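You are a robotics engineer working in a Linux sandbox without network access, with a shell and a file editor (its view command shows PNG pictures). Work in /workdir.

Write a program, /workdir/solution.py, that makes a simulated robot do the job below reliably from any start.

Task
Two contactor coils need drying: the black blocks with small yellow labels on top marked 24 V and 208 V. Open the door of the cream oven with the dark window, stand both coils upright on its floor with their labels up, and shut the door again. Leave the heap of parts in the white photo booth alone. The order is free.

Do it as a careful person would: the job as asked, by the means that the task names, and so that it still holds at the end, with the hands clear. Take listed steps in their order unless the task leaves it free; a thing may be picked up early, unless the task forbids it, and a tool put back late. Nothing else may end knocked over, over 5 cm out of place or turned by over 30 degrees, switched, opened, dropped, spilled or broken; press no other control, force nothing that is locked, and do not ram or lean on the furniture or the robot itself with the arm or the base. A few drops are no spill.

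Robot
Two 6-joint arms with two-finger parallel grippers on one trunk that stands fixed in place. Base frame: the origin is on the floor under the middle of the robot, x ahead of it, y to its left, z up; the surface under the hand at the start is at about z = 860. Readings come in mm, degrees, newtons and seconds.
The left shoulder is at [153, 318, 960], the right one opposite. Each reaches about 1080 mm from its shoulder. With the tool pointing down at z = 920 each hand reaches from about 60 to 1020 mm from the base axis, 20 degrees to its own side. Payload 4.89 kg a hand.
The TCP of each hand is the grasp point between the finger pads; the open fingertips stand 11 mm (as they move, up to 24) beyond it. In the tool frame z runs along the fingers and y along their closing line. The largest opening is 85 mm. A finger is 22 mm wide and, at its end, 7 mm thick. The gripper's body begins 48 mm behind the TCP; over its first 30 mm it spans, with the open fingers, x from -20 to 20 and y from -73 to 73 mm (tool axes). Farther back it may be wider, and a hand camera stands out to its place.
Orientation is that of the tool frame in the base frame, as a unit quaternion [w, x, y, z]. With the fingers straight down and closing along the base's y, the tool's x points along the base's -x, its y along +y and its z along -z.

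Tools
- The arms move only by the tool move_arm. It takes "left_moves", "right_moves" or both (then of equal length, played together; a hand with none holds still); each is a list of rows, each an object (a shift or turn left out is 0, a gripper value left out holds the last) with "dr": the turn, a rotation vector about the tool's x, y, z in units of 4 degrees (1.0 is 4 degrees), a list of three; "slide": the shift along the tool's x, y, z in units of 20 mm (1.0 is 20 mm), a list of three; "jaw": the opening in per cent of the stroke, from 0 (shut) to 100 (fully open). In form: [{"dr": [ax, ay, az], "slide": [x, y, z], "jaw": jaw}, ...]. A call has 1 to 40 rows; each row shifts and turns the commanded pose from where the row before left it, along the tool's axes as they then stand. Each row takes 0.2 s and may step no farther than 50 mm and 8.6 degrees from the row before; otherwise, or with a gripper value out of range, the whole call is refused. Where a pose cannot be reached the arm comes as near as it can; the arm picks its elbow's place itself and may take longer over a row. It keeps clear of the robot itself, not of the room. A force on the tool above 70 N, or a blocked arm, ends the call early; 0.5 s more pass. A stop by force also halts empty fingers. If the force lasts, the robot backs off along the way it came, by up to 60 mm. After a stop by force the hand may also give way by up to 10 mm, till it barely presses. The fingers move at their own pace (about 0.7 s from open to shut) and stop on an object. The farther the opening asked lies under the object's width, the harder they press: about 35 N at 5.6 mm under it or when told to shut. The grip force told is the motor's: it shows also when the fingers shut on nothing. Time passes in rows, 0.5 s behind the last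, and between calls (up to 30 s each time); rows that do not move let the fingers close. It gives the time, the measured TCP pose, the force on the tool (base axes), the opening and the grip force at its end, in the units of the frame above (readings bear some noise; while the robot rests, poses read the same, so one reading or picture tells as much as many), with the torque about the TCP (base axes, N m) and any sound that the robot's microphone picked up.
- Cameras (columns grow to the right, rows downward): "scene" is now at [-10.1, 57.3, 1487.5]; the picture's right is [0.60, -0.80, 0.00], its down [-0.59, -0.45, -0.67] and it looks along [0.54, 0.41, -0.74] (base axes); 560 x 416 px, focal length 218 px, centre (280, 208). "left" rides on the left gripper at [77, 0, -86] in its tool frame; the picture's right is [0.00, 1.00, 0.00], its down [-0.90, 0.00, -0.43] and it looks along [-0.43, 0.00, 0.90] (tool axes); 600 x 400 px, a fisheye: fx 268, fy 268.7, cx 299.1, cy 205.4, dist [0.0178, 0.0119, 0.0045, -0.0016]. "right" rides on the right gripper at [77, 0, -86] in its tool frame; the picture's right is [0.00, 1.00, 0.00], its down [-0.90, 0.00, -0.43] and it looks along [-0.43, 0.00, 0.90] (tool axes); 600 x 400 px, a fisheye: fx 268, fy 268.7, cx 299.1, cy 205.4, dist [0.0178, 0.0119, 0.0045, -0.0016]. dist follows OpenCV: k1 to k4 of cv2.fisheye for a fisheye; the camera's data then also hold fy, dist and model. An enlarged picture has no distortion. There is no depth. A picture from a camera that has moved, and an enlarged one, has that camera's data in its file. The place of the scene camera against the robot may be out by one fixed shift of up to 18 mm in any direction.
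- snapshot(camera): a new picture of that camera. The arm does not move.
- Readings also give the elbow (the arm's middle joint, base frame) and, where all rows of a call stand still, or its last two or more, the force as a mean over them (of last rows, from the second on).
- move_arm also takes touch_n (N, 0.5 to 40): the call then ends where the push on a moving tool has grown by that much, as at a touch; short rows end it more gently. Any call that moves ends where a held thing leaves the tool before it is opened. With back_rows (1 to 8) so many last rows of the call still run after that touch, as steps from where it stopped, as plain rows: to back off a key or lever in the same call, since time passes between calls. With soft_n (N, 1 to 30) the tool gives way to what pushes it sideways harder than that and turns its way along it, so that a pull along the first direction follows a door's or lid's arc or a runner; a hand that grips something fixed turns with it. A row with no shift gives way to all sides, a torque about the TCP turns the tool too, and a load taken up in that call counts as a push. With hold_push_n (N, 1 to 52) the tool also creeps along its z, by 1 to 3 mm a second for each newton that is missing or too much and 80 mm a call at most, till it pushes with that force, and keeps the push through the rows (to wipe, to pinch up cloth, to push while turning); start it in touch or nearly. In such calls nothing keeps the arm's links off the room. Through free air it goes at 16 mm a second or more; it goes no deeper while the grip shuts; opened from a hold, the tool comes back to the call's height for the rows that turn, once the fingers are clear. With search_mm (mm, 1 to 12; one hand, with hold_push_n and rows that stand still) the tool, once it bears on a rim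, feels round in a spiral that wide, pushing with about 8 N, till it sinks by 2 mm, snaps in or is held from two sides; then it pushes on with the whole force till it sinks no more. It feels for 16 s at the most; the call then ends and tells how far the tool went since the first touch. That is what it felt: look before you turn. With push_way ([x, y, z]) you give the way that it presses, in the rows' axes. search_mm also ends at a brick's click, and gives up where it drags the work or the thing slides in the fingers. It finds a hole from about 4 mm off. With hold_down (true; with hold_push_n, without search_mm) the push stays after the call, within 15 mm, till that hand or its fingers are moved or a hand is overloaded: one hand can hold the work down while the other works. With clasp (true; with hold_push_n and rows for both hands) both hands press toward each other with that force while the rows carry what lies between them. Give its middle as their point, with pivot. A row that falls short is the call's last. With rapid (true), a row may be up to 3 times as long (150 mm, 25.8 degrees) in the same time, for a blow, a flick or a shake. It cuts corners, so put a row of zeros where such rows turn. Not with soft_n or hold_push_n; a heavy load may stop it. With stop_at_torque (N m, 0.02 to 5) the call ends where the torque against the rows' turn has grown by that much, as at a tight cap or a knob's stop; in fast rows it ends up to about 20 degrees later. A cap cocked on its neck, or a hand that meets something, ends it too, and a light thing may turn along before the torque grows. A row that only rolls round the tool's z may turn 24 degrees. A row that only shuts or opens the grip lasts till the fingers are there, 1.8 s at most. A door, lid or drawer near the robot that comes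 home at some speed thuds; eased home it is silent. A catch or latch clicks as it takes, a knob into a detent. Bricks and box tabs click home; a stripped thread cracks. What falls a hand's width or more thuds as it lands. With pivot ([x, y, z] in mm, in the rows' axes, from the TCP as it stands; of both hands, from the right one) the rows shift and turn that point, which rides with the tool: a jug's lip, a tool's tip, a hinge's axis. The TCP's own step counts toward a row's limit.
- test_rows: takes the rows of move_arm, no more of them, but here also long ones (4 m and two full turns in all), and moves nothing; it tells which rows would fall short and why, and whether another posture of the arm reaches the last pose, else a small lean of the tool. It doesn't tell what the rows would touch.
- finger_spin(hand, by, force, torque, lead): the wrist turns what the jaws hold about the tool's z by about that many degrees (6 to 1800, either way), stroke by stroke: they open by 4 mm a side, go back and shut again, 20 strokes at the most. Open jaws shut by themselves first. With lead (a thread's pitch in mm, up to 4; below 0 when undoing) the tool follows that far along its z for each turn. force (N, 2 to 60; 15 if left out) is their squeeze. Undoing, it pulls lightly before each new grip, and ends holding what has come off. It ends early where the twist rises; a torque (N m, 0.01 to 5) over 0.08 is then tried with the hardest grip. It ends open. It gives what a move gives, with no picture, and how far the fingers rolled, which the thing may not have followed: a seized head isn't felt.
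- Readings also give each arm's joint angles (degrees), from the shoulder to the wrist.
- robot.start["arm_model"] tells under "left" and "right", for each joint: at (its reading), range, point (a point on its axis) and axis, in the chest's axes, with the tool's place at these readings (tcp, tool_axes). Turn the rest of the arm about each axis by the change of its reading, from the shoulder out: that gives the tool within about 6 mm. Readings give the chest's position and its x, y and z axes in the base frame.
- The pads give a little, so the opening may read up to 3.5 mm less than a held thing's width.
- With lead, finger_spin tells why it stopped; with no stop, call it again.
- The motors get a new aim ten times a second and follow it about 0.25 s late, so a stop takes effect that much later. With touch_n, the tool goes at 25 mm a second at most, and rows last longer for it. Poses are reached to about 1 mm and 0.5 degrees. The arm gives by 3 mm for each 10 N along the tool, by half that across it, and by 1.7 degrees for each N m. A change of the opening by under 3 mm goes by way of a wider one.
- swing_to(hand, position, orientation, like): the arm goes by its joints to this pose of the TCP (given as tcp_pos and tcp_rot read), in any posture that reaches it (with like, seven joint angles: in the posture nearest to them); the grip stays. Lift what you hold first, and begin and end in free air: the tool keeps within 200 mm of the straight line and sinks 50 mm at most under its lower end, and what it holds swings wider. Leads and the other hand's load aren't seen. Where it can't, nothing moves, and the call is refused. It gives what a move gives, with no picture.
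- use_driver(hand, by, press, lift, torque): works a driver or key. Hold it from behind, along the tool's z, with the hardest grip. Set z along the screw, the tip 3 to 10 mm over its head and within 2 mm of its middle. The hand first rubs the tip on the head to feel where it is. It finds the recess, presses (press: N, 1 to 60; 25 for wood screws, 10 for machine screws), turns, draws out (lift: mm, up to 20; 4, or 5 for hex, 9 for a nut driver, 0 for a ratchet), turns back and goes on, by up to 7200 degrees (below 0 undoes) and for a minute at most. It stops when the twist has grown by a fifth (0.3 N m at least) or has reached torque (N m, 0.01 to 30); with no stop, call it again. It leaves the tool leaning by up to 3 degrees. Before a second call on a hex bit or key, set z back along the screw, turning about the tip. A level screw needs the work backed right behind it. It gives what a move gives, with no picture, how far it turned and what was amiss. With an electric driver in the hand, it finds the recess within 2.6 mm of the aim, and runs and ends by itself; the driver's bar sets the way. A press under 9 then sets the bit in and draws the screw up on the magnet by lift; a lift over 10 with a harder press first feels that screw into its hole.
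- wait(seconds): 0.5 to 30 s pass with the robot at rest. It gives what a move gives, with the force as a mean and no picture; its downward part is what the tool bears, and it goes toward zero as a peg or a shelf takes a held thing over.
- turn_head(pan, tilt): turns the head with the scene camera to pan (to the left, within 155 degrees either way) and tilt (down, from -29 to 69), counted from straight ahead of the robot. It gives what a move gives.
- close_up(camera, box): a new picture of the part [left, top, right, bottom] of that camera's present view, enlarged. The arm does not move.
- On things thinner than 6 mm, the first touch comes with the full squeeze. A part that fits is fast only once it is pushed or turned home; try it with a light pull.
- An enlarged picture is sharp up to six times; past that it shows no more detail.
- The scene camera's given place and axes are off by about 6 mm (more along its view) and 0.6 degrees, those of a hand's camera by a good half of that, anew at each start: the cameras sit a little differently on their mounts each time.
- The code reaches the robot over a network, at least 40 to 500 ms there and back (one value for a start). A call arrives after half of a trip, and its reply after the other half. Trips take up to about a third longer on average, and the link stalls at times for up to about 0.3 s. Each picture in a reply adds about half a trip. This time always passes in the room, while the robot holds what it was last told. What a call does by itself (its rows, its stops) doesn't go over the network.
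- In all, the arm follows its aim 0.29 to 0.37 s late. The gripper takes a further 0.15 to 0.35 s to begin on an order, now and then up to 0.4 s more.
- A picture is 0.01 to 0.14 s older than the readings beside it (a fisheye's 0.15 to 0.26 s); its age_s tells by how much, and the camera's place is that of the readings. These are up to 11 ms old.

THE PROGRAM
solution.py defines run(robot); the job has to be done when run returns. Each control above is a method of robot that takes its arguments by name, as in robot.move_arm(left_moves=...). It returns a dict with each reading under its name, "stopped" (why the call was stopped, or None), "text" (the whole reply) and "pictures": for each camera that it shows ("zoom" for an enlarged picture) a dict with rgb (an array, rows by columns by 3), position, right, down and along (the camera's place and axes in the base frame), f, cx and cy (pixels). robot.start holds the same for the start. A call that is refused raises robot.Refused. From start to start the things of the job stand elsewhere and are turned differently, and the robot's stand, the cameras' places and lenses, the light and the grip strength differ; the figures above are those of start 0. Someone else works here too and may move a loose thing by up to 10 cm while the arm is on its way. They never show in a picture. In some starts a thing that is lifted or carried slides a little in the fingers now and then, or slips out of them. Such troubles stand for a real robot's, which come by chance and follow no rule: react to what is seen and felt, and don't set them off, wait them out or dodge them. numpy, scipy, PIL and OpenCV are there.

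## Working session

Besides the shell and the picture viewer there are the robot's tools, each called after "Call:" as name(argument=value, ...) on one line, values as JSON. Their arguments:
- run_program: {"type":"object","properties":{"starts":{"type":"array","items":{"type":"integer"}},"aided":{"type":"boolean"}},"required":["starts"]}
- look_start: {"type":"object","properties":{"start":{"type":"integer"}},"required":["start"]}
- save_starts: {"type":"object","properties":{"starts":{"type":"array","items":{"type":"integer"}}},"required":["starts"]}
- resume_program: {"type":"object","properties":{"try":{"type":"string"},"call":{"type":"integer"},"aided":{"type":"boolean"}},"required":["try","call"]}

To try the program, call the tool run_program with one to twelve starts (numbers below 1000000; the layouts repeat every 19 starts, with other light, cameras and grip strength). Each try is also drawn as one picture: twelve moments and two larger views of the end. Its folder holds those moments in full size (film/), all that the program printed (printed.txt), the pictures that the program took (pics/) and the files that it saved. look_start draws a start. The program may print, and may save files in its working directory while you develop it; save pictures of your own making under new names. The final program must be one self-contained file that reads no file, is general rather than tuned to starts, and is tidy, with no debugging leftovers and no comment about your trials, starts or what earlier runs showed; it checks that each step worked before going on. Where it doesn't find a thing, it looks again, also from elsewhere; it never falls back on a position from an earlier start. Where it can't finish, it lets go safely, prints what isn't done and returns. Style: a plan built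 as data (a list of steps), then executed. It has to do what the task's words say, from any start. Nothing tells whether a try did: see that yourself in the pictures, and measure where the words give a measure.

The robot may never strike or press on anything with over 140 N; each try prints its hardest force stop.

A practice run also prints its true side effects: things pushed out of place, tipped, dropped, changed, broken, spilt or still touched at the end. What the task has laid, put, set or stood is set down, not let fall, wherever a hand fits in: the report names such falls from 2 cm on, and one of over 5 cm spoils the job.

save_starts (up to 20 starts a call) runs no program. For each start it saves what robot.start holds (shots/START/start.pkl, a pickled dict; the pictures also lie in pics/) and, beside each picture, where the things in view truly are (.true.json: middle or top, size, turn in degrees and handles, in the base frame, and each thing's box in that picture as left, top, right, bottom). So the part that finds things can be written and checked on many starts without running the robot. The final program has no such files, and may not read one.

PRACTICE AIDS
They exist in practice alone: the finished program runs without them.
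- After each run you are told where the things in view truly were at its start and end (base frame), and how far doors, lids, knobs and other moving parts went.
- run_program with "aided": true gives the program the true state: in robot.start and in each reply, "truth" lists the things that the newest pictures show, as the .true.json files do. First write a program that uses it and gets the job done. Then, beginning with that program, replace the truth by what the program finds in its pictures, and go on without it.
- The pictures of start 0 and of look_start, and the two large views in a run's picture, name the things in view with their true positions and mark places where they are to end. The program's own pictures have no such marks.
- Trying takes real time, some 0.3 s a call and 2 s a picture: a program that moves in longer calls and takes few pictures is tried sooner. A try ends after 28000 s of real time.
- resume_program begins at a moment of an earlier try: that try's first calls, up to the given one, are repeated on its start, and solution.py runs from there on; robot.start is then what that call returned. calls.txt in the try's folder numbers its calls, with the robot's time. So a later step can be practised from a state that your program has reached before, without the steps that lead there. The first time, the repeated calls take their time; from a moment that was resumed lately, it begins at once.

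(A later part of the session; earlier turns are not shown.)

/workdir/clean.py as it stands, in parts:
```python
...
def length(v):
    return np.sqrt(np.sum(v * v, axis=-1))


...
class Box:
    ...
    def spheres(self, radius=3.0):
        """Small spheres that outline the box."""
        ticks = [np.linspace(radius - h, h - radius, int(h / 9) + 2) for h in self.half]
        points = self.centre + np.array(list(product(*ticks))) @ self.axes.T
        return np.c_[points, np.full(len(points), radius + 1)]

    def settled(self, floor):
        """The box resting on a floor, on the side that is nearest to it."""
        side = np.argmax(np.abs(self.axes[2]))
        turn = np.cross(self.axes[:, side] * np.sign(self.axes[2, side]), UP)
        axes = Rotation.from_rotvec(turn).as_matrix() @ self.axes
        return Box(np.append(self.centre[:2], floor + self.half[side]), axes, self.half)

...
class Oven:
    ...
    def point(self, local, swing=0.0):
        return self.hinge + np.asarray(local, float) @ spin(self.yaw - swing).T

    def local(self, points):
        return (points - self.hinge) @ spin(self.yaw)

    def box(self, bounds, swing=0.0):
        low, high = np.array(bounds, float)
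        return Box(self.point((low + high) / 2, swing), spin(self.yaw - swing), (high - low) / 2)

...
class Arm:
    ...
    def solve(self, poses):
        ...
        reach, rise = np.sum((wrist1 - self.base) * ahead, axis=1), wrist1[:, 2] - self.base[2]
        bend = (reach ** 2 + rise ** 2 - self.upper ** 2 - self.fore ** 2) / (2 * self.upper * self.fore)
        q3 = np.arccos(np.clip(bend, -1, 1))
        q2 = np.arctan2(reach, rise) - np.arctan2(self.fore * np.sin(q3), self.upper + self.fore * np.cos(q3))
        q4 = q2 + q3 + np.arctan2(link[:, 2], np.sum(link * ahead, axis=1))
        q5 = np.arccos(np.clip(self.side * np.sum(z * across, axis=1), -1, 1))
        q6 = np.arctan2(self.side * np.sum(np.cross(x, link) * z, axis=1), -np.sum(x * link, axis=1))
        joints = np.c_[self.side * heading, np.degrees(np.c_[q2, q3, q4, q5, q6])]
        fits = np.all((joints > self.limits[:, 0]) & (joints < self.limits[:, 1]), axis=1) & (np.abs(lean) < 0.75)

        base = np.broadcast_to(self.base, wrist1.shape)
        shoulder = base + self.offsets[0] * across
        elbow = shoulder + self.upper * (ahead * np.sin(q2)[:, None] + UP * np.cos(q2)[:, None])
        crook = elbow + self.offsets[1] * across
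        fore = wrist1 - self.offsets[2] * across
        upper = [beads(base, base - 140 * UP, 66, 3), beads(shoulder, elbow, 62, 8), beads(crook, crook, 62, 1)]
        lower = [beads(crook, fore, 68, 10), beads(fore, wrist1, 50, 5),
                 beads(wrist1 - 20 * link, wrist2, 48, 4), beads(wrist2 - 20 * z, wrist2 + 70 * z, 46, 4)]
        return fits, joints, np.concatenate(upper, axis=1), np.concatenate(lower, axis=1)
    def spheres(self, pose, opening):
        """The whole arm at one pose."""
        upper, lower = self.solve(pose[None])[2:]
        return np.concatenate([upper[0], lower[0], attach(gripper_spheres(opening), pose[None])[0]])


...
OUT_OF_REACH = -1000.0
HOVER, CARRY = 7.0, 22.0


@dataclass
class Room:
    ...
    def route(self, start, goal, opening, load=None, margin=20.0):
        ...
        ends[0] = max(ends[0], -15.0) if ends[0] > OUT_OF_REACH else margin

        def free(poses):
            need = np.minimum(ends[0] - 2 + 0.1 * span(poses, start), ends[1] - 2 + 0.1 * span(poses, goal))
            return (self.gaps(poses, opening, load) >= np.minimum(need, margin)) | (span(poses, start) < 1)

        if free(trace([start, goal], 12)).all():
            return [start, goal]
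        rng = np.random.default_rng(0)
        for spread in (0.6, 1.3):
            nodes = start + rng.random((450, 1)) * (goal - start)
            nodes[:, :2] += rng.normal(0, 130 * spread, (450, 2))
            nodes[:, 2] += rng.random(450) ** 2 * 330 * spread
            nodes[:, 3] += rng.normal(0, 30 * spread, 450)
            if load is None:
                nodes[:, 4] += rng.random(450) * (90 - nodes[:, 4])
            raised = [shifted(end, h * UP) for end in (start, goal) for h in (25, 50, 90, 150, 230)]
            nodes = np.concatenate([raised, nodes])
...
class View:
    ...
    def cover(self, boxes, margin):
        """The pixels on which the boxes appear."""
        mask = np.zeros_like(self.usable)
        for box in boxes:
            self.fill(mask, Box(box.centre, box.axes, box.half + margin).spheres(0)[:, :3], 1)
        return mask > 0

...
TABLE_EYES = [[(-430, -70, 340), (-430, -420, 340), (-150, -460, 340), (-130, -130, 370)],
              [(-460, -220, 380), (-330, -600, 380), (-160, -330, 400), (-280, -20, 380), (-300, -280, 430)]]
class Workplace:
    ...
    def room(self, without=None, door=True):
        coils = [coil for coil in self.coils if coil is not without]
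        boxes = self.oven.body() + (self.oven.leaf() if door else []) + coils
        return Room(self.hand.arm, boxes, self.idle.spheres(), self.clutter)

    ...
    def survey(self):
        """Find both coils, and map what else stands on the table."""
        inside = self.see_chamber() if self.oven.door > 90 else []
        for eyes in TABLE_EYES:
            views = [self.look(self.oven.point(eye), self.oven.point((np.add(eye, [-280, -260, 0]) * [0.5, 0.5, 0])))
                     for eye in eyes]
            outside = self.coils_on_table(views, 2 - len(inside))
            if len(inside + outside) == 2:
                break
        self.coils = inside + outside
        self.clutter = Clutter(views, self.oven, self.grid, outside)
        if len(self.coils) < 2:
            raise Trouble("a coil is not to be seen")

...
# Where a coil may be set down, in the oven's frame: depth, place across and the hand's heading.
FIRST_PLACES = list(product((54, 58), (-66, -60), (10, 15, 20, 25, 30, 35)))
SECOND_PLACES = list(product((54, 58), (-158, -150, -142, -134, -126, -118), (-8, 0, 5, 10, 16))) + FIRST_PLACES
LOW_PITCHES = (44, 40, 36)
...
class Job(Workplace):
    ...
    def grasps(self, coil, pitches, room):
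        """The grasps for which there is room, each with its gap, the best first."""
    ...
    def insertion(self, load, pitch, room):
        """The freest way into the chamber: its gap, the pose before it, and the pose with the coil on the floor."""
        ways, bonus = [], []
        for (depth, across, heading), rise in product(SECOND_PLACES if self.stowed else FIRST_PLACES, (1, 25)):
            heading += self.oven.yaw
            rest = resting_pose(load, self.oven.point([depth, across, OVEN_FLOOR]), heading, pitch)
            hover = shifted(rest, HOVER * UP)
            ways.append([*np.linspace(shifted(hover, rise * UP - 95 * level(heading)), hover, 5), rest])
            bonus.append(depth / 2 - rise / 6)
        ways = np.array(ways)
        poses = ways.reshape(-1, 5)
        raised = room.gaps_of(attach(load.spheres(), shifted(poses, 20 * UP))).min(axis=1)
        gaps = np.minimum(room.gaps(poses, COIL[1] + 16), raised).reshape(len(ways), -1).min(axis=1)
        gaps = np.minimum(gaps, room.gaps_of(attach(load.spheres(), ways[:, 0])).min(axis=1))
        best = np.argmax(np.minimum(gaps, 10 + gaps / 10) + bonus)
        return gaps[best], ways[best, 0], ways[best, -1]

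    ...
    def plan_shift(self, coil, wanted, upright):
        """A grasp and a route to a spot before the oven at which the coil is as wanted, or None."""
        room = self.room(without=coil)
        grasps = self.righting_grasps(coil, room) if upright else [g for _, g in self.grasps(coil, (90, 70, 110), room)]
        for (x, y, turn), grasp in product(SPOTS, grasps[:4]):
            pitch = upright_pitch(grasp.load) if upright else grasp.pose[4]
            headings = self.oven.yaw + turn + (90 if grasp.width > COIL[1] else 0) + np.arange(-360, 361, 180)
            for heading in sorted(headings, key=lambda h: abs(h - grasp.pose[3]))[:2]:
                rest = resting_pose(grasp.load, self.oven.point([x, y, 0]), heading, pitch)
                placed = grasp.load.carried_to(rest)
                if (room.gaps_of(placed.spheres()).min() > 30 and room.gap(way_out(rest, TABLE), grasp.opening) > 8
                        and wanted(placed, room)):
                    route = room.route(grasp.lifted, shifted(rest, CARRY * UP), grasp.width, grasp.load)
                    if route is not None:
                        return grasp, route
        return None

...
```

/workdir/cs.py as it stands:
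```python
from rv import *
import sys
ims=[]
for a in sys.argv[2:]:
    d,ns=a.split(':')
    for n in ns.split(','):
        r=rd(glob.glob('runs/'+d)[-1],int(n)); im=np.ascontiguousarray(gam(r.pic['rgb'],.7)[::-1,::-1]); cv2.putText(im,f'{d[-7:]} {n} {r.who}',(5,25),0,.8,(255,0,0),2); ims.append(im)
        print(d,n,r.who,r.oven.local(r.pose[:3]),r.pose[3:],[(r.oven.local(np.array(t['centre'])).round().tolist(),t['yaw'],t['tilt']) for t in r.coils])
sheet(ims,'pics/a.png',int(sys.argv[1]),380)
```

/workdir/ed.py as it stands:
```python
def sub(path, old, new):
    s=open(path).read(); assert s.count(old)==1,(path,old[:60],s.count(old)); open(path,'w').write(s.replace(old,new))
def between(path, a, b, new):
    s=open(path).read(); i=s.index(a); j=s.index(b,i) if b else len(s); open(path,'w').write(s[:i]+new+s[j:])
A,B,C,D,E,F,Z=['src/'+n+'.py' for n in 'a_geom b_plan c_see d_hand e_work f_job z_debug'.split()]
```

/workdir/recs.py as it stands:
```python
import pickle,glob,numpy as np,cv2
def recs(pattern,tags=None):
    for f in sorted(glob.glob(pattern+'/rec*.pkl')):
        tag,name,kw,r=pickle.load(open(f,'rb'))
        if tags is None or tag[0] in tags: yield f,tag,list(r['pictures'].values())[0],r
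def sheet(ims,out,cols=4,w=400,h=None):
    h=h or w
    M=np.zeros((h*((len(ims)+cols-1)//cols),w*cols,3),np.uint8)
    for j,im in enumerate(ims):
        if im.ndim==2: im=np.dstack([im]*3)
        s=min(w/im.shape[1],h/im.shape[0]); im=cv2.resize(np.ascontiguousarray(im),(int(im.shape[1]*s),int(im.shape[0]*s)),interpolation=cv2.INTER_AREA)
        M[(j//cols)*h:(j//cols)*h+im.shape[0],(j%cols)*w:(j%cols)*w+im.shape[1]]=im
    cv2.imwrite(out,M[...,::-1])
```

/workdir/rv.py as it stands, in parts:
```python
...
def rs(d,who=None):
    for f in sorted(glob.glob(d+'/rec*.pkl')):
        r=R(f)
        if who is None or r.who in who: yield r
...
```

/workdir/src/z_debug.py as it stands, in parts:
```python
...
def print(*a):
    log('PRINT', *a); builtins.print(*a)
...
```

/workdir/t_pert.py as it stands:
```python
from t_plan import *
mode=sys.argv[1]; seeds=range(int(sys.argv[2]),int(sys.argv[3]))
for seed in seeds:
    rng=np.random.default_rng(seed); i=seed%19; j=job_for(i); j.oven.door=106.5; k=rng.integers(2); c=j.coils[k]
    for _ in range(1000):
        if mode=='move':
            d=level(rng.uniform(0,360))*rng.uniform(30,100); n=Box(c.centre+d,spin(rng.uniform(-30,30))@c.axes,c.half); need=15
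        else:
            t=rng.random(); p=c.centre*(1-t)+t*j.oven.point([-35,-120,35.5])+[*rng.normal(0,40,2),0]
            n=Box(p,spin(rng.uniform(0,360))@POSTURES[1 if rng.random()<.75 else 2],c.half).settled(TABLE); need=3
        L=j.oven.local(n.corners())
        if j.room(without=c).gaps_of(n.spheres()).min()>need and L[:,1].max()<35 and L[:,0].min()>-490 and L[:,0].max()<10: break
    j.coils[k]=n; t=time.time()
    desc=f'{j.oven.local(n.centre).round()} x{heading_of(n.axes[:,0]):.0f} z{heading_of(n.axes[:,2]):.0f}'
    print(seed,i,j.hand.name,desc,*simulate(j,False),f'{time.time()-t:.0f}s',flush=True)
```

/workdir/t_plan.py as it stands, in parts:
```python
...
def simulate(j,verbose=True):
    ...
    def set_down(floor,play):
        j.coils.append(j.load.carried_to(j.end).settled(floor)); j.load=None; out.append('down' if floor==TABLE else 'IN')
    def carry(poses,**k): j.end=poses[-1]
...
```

```bash
cd /workdir; for d in runs/018_start{8,1,12,16}; do echo $d; sed -n '/LAY/,$p' $d/log.txt | grep -E "LAY|plan_shift|left the|PRINT|slide|set_down|find_head|moved.*" | grep -vE "75\.5\] yaw.*moved|tilt 90.*, 0\.[4-7].\] moved" | cut -c1-215; done; head -c 1500 runs/018_start0/calls.txt; sed -n '99,105p' runs/018_start0/calls.txt | cut -c1-400
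```

```text
runs/018_start8
LAY 52 [-221.9 -220.8    0. ] [-58.8  40. ]
  39   99.3 fit_coil [Box([-219.4 -233.2   35.5] yaw -51 tilt 0 ERR [ 1.6  0.2 -0.5] 0 tt 0), 0.68] moved [-1.   0.5  0. ]
  stop 43 112.6 stopped in row 17 (left hand): the held thing left the tool; the commanded pose is now the measured one F [0.5, -0.3, -0.6]
PRINT lay a coil down: the coil slipped out of the fingers
  63  154.1 fit_coil [Box([-208.  -193.9   10.5] yaw 87 tilt 90 ERR [3.  0.6 0.5] -4 tt 90), 0.39] moved [1.  0.5 0. ]
  63  154.1 find_head [Box([-211.5 -194.4   10.5] yaw -88 tilt 90 ERR [-0.5  0.1  0.5] 0 tt 90), 0.48]
LAY 52 [-106.5 -159.8    0. ] [-7.9 40. ]
  65  160.5 fit_coil [Box([-311.  -245.9   35.5] yaw -15 tilt 0 ERR [ 1.   0.6 -0.5] 0 tt 0), 0.85] moved [-2.  1.  0.]
  90  221.1 find_head [Box([-207.5 -193.9   10.5] yaw -88 tilt 90 ERR [3.5 0.6 0.5] 1 tt 90), 0.48]
  94  227.9 find_head [Box([ -99.8 -168.8   10.5] yaw -86 tilt 90 ERR [ 0.2 -0.2  0.5] -0 tt 90), 0.20]
  94  227.9 plan_shift Box([ -99.8 -168.8   10.5] yaw -86 tilt 90 ERR [ 0.2 -0.2  0.5] -0 tt 90) -> [[-124, -170, 51, 4, 45], [-66, -126, 81, 59, 73], [-124, -98, 88, 121, 110], [-123, -117, 82, 135, 135]] cpu 28
  96  231.7 fit_coil [Box([ -97.5 -168.8   10.5] yaw -86 tilt 90 ERR [ 2.5 -0.2  0.5] -0 tt 90), 0.93] moved [2.2 0.  0. ]
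  stop 100 243.8 stopped in row 11 (left hand): the held thing left the tool; the commanded pose is now the measured one F [0.2, -0.6, -0.8]
PRINT stand the first coil in the oven: the coil slipped out of the fingers
 120  285.5 find_head [Box([-284.1 -235.6   10.5] yaw -81 tilt 90 ERR [ 2.9 -0.1  0.5] 0 tt 90), 0.45]
 126  303.6 find_head [Box([ -73.8 -147.4   10.5] yaw -73 tilt 90 ERR [-2.8  1.1  0.5] 1 tt 90), 0.20]
 126  303.6 plan_shift Box([ -73.8 -147.4   10.5] yaw -73 tilt 90 ERR [-2.8  1.1  0.5] 1 tt 90) -> [[-97, -154, 51, 17, 45], [-152, -177, 96, 92, 94], [-123, -117, 82, 135, 135]] cpu 42
  stop 132 336.4 stopped in row 26 (left hand): the held thing left the tool; the commanded pose is now the measured one F [-0.1, -0.6, -0.6]
PRINT stand the first coil in the oven: the coil slipped out of the fingers
 152  379.9 find_head [Box([-284.1 -235.6   10.5] yaw -81 tilt 90 ERR [ 2.9 -0.1  0.5] 0 tt 90), 0.47]
 158  391.7 find_head [Box([-154.8 -190.6   10.5] yaw -23 tilt 90 ERR [ 0.2 -1.1  0.5] -0 tt 90), 0.21]
 158  391.7 plan_shift Box([-154.8 -190.6   10.5] yaw -23 tilt 90 ERR [ 0.2 -1.1  0.5] -0 tt 90) -> [[-164, -213, 51, -112, 135], [-103, -177, 98, -68, 82], [-123, -117, 82, -45, 45]] cpu 68
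 169  446.5 set_down Box([-109.1 -129.8   35.5] yaw 45 tilt 0 ERR [-0.1 -0.3 -0.5] 0 tt 0)
 171  451.2 fit_coil [Box([-108.8 -129.3   35.5] yaw 45 tilt 0 ERR [ 0.2  0.2 -0.5] 0 tt 0), 0.81] moved [0.2 0.5 0. ]
 176  462.7 slide [0.8 0.2 0.8] 0.64 true [-0.5 -0.3  2. ] tilt 0
 181  476.8 set_down Box([ 54.1 -65.7  75.5] yaw 30 tilt 0 ERR [ 0.1  0.8 -0.5] 0 tt 0)
 203  519.0 find_head [Box([-284.5 -235.6   10.5] yaw -81 tilt 90 ERR [ 2.5 -0.1  0.5] 0 tt 90), 0.46]
 203  519.0 plan_shift Box([-284.5 -235.6   10.5] yaw -81 tilt 90 ERR [ 2.5 -0.1  0.5] 0 tt 90) -> [[-308, -240, 51, 9, 45], [-193, -174, 81, 62, 73], [-175, -117, 88, 122, 110], [-123, -117, 82, 135, 135]] cpu 83
 205  530.9 fit_coil [Box([-287.8 -236.4   10.5] yaw -81 tilt 90 ERR [-0.8 -0.9  0.5] 0 tt 90), 0.83] moved [-3.2 -0.8  0. ]
 214  561.2 set_down Box([-109.7 -130.3   35.5] yaw 45 tilt 0 ERR [-3.7  3.2 -0.5] -0 tt 0)
 216  567.8 fit_coil [Box([-105.5 -133.5   35.5] yaw 45 tilt 0 ERR [ 0.5 -0.  -0.5] -0 tt 0), 0.83] moved [ 4.2 -3.2  0. ]
 221  580.5 slide [ -0.5  -0.2 -48.5] 0.90 true [ -1.3   0.1 -48.1] tilt 0
PRINT stand the second coil in the oven: the coil has slid too far in the fingers
 225  587.7 set_down Box([ -36.4 -141.5   35.5] yaw 5 tilt 0 ERR [ 1.6  1.  -0.5] 0 tt 0)
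 239  620.4 fit_coil [Box([ -35.9 -143.1   35.5] yaw 4 tilt 0 ERR [ 2.1 -0.6 -0.5] -1 tt 0), 0.75] moved [-1.2  0.   0. ]
 244  631.6 slide [2.2 0.  0.5] 0.60 true [-1.   0.   0.8] tilt 0
 249  645.5 set_down Box([  57.3 -133.5   75.5] yaw 5 tilt 0 ERR [ 1.3 -0.  -0.5] 0 tt 0)
PRINT Done: both coils stand in the oven and its door is shut.
runs/018_start1
LAY 52 [-82.3 -77.4   0. ] [23.5 40. ]
  39  105.1 fit_coil [Box([-404.  -148.9   35.5] yaw 51 tilt 0 ERR [ 0.4  0.4 -0.5] 1 tt 0), 0.85] moved [ 0.2 -0.8  0. ]
  63  173.7 fit_coil [Box([-71.8 -74.8  10.5] yaw 115 tilt 90 ERR [2.3 2.9 0.5] -1 tt 90), 0.36] moved [5.  1.5 0. ]
  63  173.7 find_head [Box([-75.8 -78.3  10.5] yaw -64 tilt 90 ERR [-1.7 -0.6  0.5] 0 tt 90), 0.22]
  63  173.7 plan_shift Box([-75.8 -78.3  10.5] yaw -64 tilt 90 ERR [-1.7 -0.6  0.5] 0 tt 90) -> [[-97, -89, 51, 26, 45], [-152, -146, 96, 97, 94], [-123, -117, 82, 135, 135]] cpu 36
  65  197.2 fit_coil [Box([-76.8 -78.5  10.5] yaw -64 tilt 90 ERR [-2.7 -0.9  0.5] 0 tt 90), 0.89] moved [-1.  -0.2  0. ]
  73  224.8 set_down Box([-110.4 -130.1   35.5] yaw 45 tilt 0 ERR [-0.1  0.4 -0.5] -1 tt 0)
  75  231.0 fit_coil [Box([-109.7 -129.3   35.5] yaw 45 tilt 0 ERR [ 0.6  1.2 -0.5] -1 tt 0), 0.93] moved [0.8 0.8 0. ]
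  80  243.8 slide [-0.2 -0.8 -1.2] 0.77 true [-1.8  0.4  0.3] tilt 0
  85  258.5 set_down Box([ 58.1 -61.   75.5] yaw 35 tilt 0 ERR [ 1.1  0.2 -0.5] 0 tt 0)
 101  288.6 plan_shift Box([-186.8 -278.1   35.5] yaw 43 tilt 0 ERR [ 0.2  2.1 -0.5] 0 tt 0) -> [[-187, -278, 76, 43, 90], [-110, -130, 76, 20, 90]] cpu 54
 103  305.6 fit_coil [Box([-187.3 -280.6   35.5] yaw 43 tilt 0 ERR [-0.3 -0.4 -0.5] 0 tt 0), 0.81] moved [-0.5 -2.5  0. ]
 111  329.3 set_down Box([-110.1 -130.4   35.5] yaw 20 tilt 0 ERR [ 0.2  0.2 -0.5] 0 tt 0)
 113  333.8 fit_coil [Box([-110.8 -129.8   35.5] yaw 20 tilt 0 ERR [-0.5  0.7 -0.5] 0 tt 0), 0.97] moved [-0.8  0.5  0. ]
 118  346.3 slide [ 2.5  0.  -0.8] 0.69 true [ 0.9 -0.2  0.9] tilt 0
 123  361.3 set_down Box([  58.2 -133.9   75.5] yaw 11 tilt 0 ERR [-1.5  0.4 -0.5] 1 tt 0)
PRINT Done: both coils stand in the oven and its door is shut.
runs/018_start12
LAY 21 [-281.1 -135.3    0. ] [-79.  40.]
  39   97.5 fit_coil [Box([-352.9 -135.1   35.5] yaw 96 tilt 0 ERR [ 0.4 -0.9 -0.5] 2 tt 0), 0.93] moved [ 0.  -0.8  0. ]
  63  157.6 fit_coil [Box([-278.9 -144.1   26. ] yaw -75 tilt 90 ERR [ 2.4 -5.9  0. ] 4 tt 90), 0.84] moved [ 1.5 -3.5  0. ]
  63  157.6 fit_coil [Box([-279.9 -140.6   26. ] yaw 105 tilt 90 ERR [ 1.4 -2.4  0. ] 4 tt 90), 0.84] moved [0.5 0.  0. ]
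  63  157.6 find_head [Box([-279.9 -140.6   26. ] yaw 105 tilt 90 ERR [ 1.4 -2.4  0. ] 4 tt 90), 0.22]
  65  163.4 fit_coil [Box([-342.8 -297.9   35.5] yaw -90 tilt 0 ERR [ 1.5  1.4 -0.5] 1 tt 0), 0.74] moved [0.8 1.5 0. ]
  71  182.6 slide [1.2 0.  0.2] 0.60 true [ 1.1 -0.3  0.9] tilt 0
  76  195.7 set_down Box([ 54.3 -66.6  75.5] yaw 30 tilt 0 ERR [-0.5 -0.4 -0.5] -0 tt 0)
  98  238.4 find_head [Box([-279.9 -141.1   26. ] yaw 105 tilt 90 ERR [ 1.4 -2.9  0. ] 4 tt 90), 0.21]
  98  238.4 plan_shift Box([-279.9 -141.1   26. ] yaw 105 tilt 90 ERR [ 1.4 -2.9  0. ] 4 tt 90) -> [[-286, -118, 57, 105, 135], [-236, -168, 99, 71, 86], [-118, -133, 82, 20, 45]] cpu 31
 100  248.2 fit_coil [Box([-280.9 -138.6   26. ] yaw 105 tilt 90 ERR [ 0.4 -0.4  0. ] 4 tt 90), 0.86] moved [-1.   2.5  0. ]
 108  275.4 set_down Box([-109.4 -130.    35.5] yaw -160 tilt 0 ERR [-20.2  -7.8  -0.5] -1 tt 0)
 110  277.4 fit_coil [Box([ -89.4 -122.3   35.5] yaw -160 tilt 0 ERR [-0.2 -0.  -0.5] -1 tt 0), 0.97] moved [20.   7.8  0. ]
PRINT stand the second coil in the oven: the coil is no longer where it was
 124  309.7 fit_coil [Box([ -90.1 -122.8   35.5] yaw 21 tilt 0 ERR [-0.9 -0.5 -0.5] -0 tt 0), 0.96] moved [-1.  -1.5  0. ]
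 129  320.8 slide [ 2.5 -1.  -6.8] 0.62 true [ 1.1 -0.2  0.6] tilt 0
 134  334.8 set_down Box([  58.2 -126.4   75.5] yaw 10 tilt 0 ERR [-1.5 -1.1 -0.5] 0 tt 0)
PRINT Done: both coils stand in the oven and its door is shut.
runs/018_start16
LAY 52 [-210.4 -137.3    0. ] [17.4 40. ]
  39   94.6 fit_coil [Box([-254.4 -190.5   35.5] yaw 51 tilt 0 ERR [ 0.6 -0.4 -0.5] -0 tt 0), 0.59] moved [-1.5 -0.5  0. ]
  63  150.0 find_head [Box([-202.6 -137.2   10.5] yaw -73 tilt 90 ERR [2.6 0.7 0.5] -0 tt 90), 0.35]
  65  157.0 fit_coil [Box([-396.3 -242.1   35.5] yaw 82 tilt 0 ERR [ 0.4  0.6 -0.5] 2 tt 0), 0.75] moved [-1.5 -0.2  0. ]
  71  175.2 slide [ 0.   0.  -0.8] 0.69 true [-0.7 -0.3 -0.6] tilt 0
  76  188.0 set_down Box([ 58.8 -65.6  75.5] yaw -151 tilt 0 ERR [ 0.3  0.2 -0.5] 0 tt 0)
  98  227.4 fit_coil [Box([-203.2 -136.7   10.5] yaw 104 tilt 90 ERR [2.  1.2 0.5] -3 tt 90), 0.38] moved [1. 2. 0.]
  98  227.4 find_head [Box([-202.2 -136.7   10.5] yaw -73 tilt 90 ERR [3.  1.2 0.5] -0 tt 90), 0.34]
  98  227.4 plan_shift Box([-202.2 -136.7   10.5] yaw -73 tilt 90 ERR [3.  1.2 0.5] -0 tt 90) -> [[-225, -144, 51, 17, 45], [-136, -108, 81, 67, 73], [-152, -90, 88, 124, 110], [-123, -117, 82, 135, 135]] cpu 31
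 100  233.7 fit_coil [Box([-206.7 -138.7   10.5] yaw -73 tilt 90 ERR [-1.5 -0.8  0.5] -0 tt 90), 0.86] moved [-4.5 -2.   0. ]
 109  261.2 set_down Box([-110.3 -129.2   35.5] yaw 45 tilt 0 ERR [-0.1 -0.7 -0.5] -0 tt 0)
 111  268.0 fit_coil [Box([-109.3 -128.    35.5] yaw 45 tilt 0 ERR [ 0.9  0.5 -0.5] -0 tt 0), 0.85] moved [1.  1.2 0. ]
 116  280.0 slide [-1.2 -0.2 -0.2] 0.70 true [-2.8 -0.2  0.5] tilt 0
 121  293.1 set_down Box([  58.6 -126.1   75.5] yaw 10 tilt 0 ERR [ 2.8  0.6 -0.5] 1 tt 0)
PRINT Done: both coils stand in the oven and its door is shut.
1 3.8 s move_arm
2 8.7 s move_arm
3 10.4 s turn_head
4 10.6 s snapshot
5 14.1 s move_arm
6 14.4 s close_up
7 18.8 s move_arm
8 19.1 s close_up
9 23.2 s move_arm
10 23.5 s snapshot
11 28.0 s move_arm
12 28.3 s snapshot
13 32.0 s move_arm
14 32.2 s snapshot
15 36.5 s move_arm
16 36.8 s snapshot
17 46.6 s move_arm
18 48.9 s move_arm
19 50.8 s move_arm
20 52.8 s move_arm
21 61.1 s move_arm
22 63.2 s move_arm
23 65.1 s move_arm
24 68.4 s move_arm
25 68.7 s close_up
26 73.5 s move_arm
27 73.8 s close_up
28 76.5 s move_arm
29 76.8 s close_up
30 81.5 s move_arm
31 81.8 s snapshot
32 86.2 s move_arm
33 86.5 s snapshot
34 90.2 s move_arm
35 90.5 s snapshot
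36 94.7 s move_arm
37 95.0 s snapshot
38 104.6 s move_arm
39 104.9 s close_up
40 110.4 s move_arm
41 112.6 s move_arm
42 114.3 s move_arm
43 122.4 s move_arm
44 124.0 s move_arm
45 127.1 s move_arm
46 132.6 s move_arm
47 132.8 s close_up
48 135.5 s move_arm
49 135.8 s close_up
50 140.5 s move_arm
51 140.8 s snapshot
52 145.2 s move_arm
53 145.5 s snapshot
54 149.2 s move_arm
55 149.5 s snapshot
56 153.8 s move_arm
57 154.0 s snapshot
58 164.0 s move_arm
59 164.2 s close_up
60 166.7 s move_arm
61 167.0 s close_up
62 170.9 s move_arm
63 171.2 s close_up
64 189.2 s move_arm
65 189.5 s close_up
66 195.0 s move_arm
67 196.9 s move_arm
68 198.6 s move_arm
69 206.8 s move_arm
70 207.1 s close_up
71 208.7 s move_arm
72 213.6 s move_arm
73 216.3 s move_arm
74 217.8 s move_arm
75 221.2 s move_arm
76 224.3 s move_arm
77 224.6 s close_up
78 227.99 274.7 s close_up
100 280.1 s move_arm
101 282.8 s move_arm
102 284.4 s move_arm
103 288.7 s move_arm
104 290.4 s move_arm
105 293.4 s move_arm
```

```bash
cd /workdir; wc -l p_lie.txt p_move.txt; grep FAIL p_lie.txt p_move.txt | cut -c1-200; pgrep -fa t_pert
```

```text
   95 p_lie.txt
   95 p_move.txt
  190 total
p_lie.txt:1 1 left [ -38. -133.   26.] x0 z10 FAIL no way to move a coil to a better place 159s
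```

```bash
cd /workdir; cat > t_mv.py <<'EOF'
from rv import *
for d in sorted(glob.glob('runs/'+sys.argv[1])):
    seen={}; last=None
    for r in rs(d):
        if r.oven is None: continue
        for t in r.r.get('truth',[]):
            if 'centre' not in t or t['name'] in('dryer door',): continue
            c=np.array(t['centre']); L=seen.setdefault(t['name'],[])
            if not any(length(c-x)<3 for x in L):
                if len(L)>=(2 if t['name']=='contactor coil' else 1): print(d[5:],r.n,r.who,t['name'],r.oven.local(c).round(),t.get('yaw'),t.get('tilt'))
                L.append(c)
EOF
python t_mv.py '018_start8'; python t_mv.py '01[678]*' | grep -v contactor
```

```text
018_start8 14 survey label roll [  66. -568.   43.] -154.0 90
018_start8 47 see_chamber contactor coil [-211. -194.   10.] -89.0 90
018_start8 74 see_chamber contactor coil [-100. -168.   10.] -86.0 90
018_start8 104 see_chamber contactor coil [-287. -236.   10.] -81.0 90
018_start8 104 see_chamber contactor coil [ -71. -148.   10.] -74.0 90
018_start8 136 see_chamber contactor coil [-155. -190.   10.] -22.0 90
018_start8 171 fetch contactor coil [-109. -130.   36.] 45.0 0
018_start8 176 see_load contactor coil [ -28. -114.   85.] 30.0 0
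018_start8 183 see_chamber contactor coil [ 54. -66.  76.] 30.0 0
018_start8 216 fetch contactor coil [-106. -134.   36.] 45.0 0
018_start8 221 see_load contactor coil [ -39. -144.   36.] 5.0 0
018_start8 244 see_load contactor coil [ -38. -142.   85.] 5.0 0
018_start8 251 see_chamber contactor coil [  56. -134.   76.] 5.0 0
016_start11 14 survey label roll [  69. -568.   43.] -154.0 90
016_start2 14 survey label roll [  70. -569.   43.] -154.0 90
016_start4 14 survey label roll [  68. -567.   43.] -154.0 90
016_start6 14 survey label roll [  68. -568.   43.] -154.0 90
017_start11 14 survey label roll [  68. -568.   43.] -154.0 90
017_start14 14 survey label roll [  68. -567.   43.] -154.0 90
017_start15 14 survey label roll [  72. -568.   43.] -154.0 90
017_start17 14 survey label roll [  71. -568.   43.] -154.0 90
017_start18 14 survey label roll [  71. -567.   43.] -154.0 90
017_start2 14 survey label roll [  70. -569.   43.] -154.0 90
018_start0 14 survey label roll [  70. -567.   43.] -154.0 90
018_start1 14 survey label roll [  66. -569.   43.] -154.0 90
018_start12 14 survey label roll [  69. -568.   43.] -154.0 90
018_start16 14 survey label roll [  70. -568.   43.] -154.0 90
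018_start7 14 survey label roll [  67. -566.   43.] -154.0 90
018_start8 14 survey label roll [  66. -568.   43.] -154.0 90
```

```bash
cd /workdir; python cs.py 4 018_start8:88,96,104,110; sed -n '94,104p' runs/018_start8/calls.txt
```

```text
018_start8 88 find_head [-243.5 -195.7  175.5] [ 1.7 64.2] [([-211.0, -194.0, 10.0], -89.0, 90), ([-100.0, -168.0, 10.0], -86.0, 90)]
018_start8 96 fetch [-194.4 -175.2   99.6] [ 3.8 44.8] [([-211.0, -194.0, 10.0], -89.0, 90), ([-100.0, -168.0, 10.0], -86.0, 90)]
018_start8 104 see_chamber [-100.6 -165.9  241.1] [ 0.1 39.2] [([-287.0, -236.0, 10.0], -81.0, 90), ([-71.0, -148.0, 10.0], -74.0, 90)]
018_start8 110 survey [-347.1 -420.8  259.4] [-0.1 85.6] [([-287.0, -236.0, 10.0], -81.0, 90), ([-71.0, -148.0, 10.0], -74.0, 90)]
94 228.1 s close_up
95 231.7 s move_arm
96 231.9 s close_up
97 237.0 s move_arm
98 239.4 s move_arm
99 241.0 s move_arm
100 243.8 s move_arm
101 245.6 s move_arm
102 248.6 s move_arm
103 251.4 s move_arm
104 251.5 s close_up
```

View /workdir/pics/a.png

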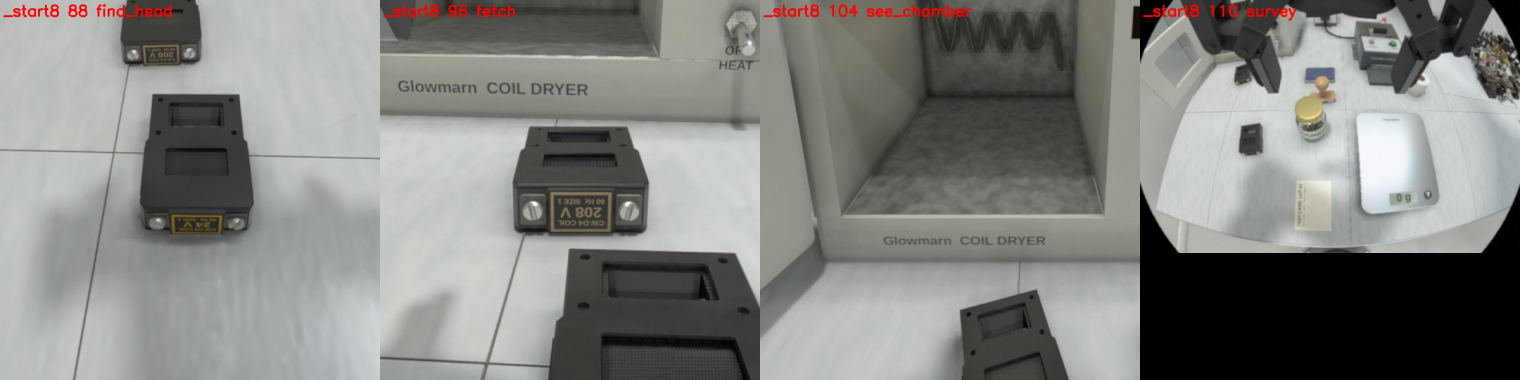

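```bash
cd /workdir; cat > e2.py <<'EOF'
from ed import *
sub(A,'''        fits = np.all((joints > self.limits[:, 0]) & (joints < self.limits[:, 1]), axis=1) & (np.abs(lean) < 0.75)
''','''        fits = np.all((joints > self.limits[:, 0]) & (joints < self.limits[:, 1]), axis=1)
        fits &= (np.abs(lean) < 0.75) & (np.abs(poses[:, 3] - heading) < 180)
''')
sub(B,'''        rng = np.random.default_rng(0)
''','')
s=open(B).read().replace('rng.','RANDOM.'); open(B,'w').write(s)
sub(B,'HOVER, CARRY = 7.0, 22.0\n','HOVER, CARRY = 7.0, 22.0\nRANDOM = np.random.default_rng(0)\n')
sub(F,"self.grasps(coil, (90, 70, 110), room)]","self.grasps(coil, (90, 70, 110, 50), room)]")
sub(F,"FIRST_PLACES = list(product((54, 58),","FIRST_PLACES = list(product((54, 57, 60),")
sub(F,"SECOND_PLACES = list(product((54, 58),","SECOND_PLACES = list(product((54, 57, 60),")
sub(F,"np.minimum(gaps, 10 + gaps / 10) + bonus","np.minimum(gaps, 6.5 + gaps / 10) + bonus")
sub(E,"        coils = [coil for coil in self.coils if coil is not without]\n","        coils = [coil.grown(3) for coil in self.coils if coil is not without]\n")
sub(A,'''    def settled(self''','''    def grown(self, margin):
        return Box(self.centre, self.axes, self.half + margin)

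    def settled(self''')
sub(C,"Box(box.centre, box.axes, box.half + margin).spheres(0)","box.grown(margin).spheres(0)")
sub(E,'''        for eyes in TABLE_EYES:
''','''        for eyes in TABLE_EYES:
            eyes = eyes + RANDOM.uniform(-15, 15, (len(eyes), 3))
''')
sub(E,"self.oven.point((np.add(eye, [-280, -260, 0]) * [0.5, 0.5, 0])))","self.oven.point((eye + [-280, -260, 0]) * [0.5, 0.5, 0]))")
EOF
python e2.py; ./build.sh src/z_debug.py
export OMP_NUM_THREADS=1 OPENBLAS_NUM_THREADS=1
sed -i "s/'down' if floor==TABLE else 'IN')/'down' if floor==TABLE else f'IN{j.oven.local(j.coils[-1].centre)[:2].round()}{j.end[3]:.0f}')/" t_plan.py
(python t_plan.py 0 1 2 3 4 5 6 7 8; python t_pert.py lie 1 2) > o1.txt 2>&1 & python t_plan.py 9 10 11 12 13 14 15 16 17 18 > o2.txt 2>&1; wait; cat o1.txt o2.txt
```

```text
1430 solution.py
0 left (w21 p40>40 h48) IN[ 57. -66.]35 (w21 p44>44 h48) IN[  60. -126.]16 27s
1 left (w21 p90>90 h22) down (w21 p36>36 h48) IN[ 60. -66.]35 (w21 p44>44 h48) IN[  60. -126.]16 7s
2 left (w21 p40>40 h48) IN[ 60. -66.]30 (w21 p44>44 h48) IN[  57. -134.]10 16s
3 left (w21 p40>40 h48) IN[ 60. -66.]30 (w21 p90>90 h68) down (w21 p36>36 h48) IN[  60. -134.]10 20s
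4 left (w21 p90>90 h22) down (w21 p36>36 h48) IN[ 60. -66.]35 (w21 p44>44 h48) IN[  60. -126.]16 19s
5 left (w21 p40>40 h48) IN[ 60. -66.]30 (w21 p36>36 h48) IN[  60. -134.]10 5s
6 left (w21 p40>40 h48) IN[ 60. -66.]30 (w21 p36>36 h48) IN[  60. -134.]10 7s
7 right (w21 p40>40 h48) IN[ 60. -66.]20 (w21 p44>44 h48) IN[  60. -126.]10 5s
8 left (w21 p90>90 h22) down (w21 p40>40 h48) IN[ 60. -66.]30 (w21 p44>44 h48) IN[  60. -126.]10 3s
1 1 left [ -38. -133.   26.] x0 z10 (w21 p50>50 h22) down (w21 p65>155 h62) down (w21 p36>36 h48) IN[ 60. -66.]35 (w21 p44>44 h48) IN[  60. -126.]16 235s
9 left (w21 p90>90 h22) down (w21 p36>36 h48) IN[ 60. -66.]35 (w21 p90>90 h22) down (w21 p36>36 h48) IN[  60. -134.]10 9s
10 right (w21 p90>90 h22) down (w21 p40>40 h48) IN[ 60. -66.]20 (w21 p90>90 h22) down (w21 p44>44 h48) IN[  60. -126.]10 8s
11 right (w21 p40>40 h48) IN[ 60. -66.]20 (w21 p90>90 h22) down (w21 p44>44 h48) IN[  60. -126.]10 8s
12 left (w21 p36>36 h48) IN[ 60. -60.]30 (w21 p40>40 h48) IN[  60. -126.]10 6s
13 left (w21 p36>36 h48) IN[ 60. -66.]30 (w21 p40>40 h48) IN[  60. -134.]10 3s
14 left (w21 p44>44 h48) IN[ 54. -66.]25 (w21 p90>90 h22) down (w21 p36>36 h48) IN[  60. -134.]10 8s
15 right (w21 p40>40 h48) IN[ 60. -66.]20 (w21 p44>44 h48) IN[  60. -126.]10 6s
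16 left (w21 p36>36 h48) IN[ 60. -66.]30 (w21 p36>36 h48) IN[  60. -134.]10 18s
17 right (w21 p40>40 h48) IN[ 60. -66.]20 (w21 p90>90 h22) down (w21 p44>44 h48) IN[  60. -126.]10 8s
18 left (w21 p40>40 h48) IN[ 60. -66.]30 (w21 p36>36 h48) IN[  60. -134.]10 3s
```

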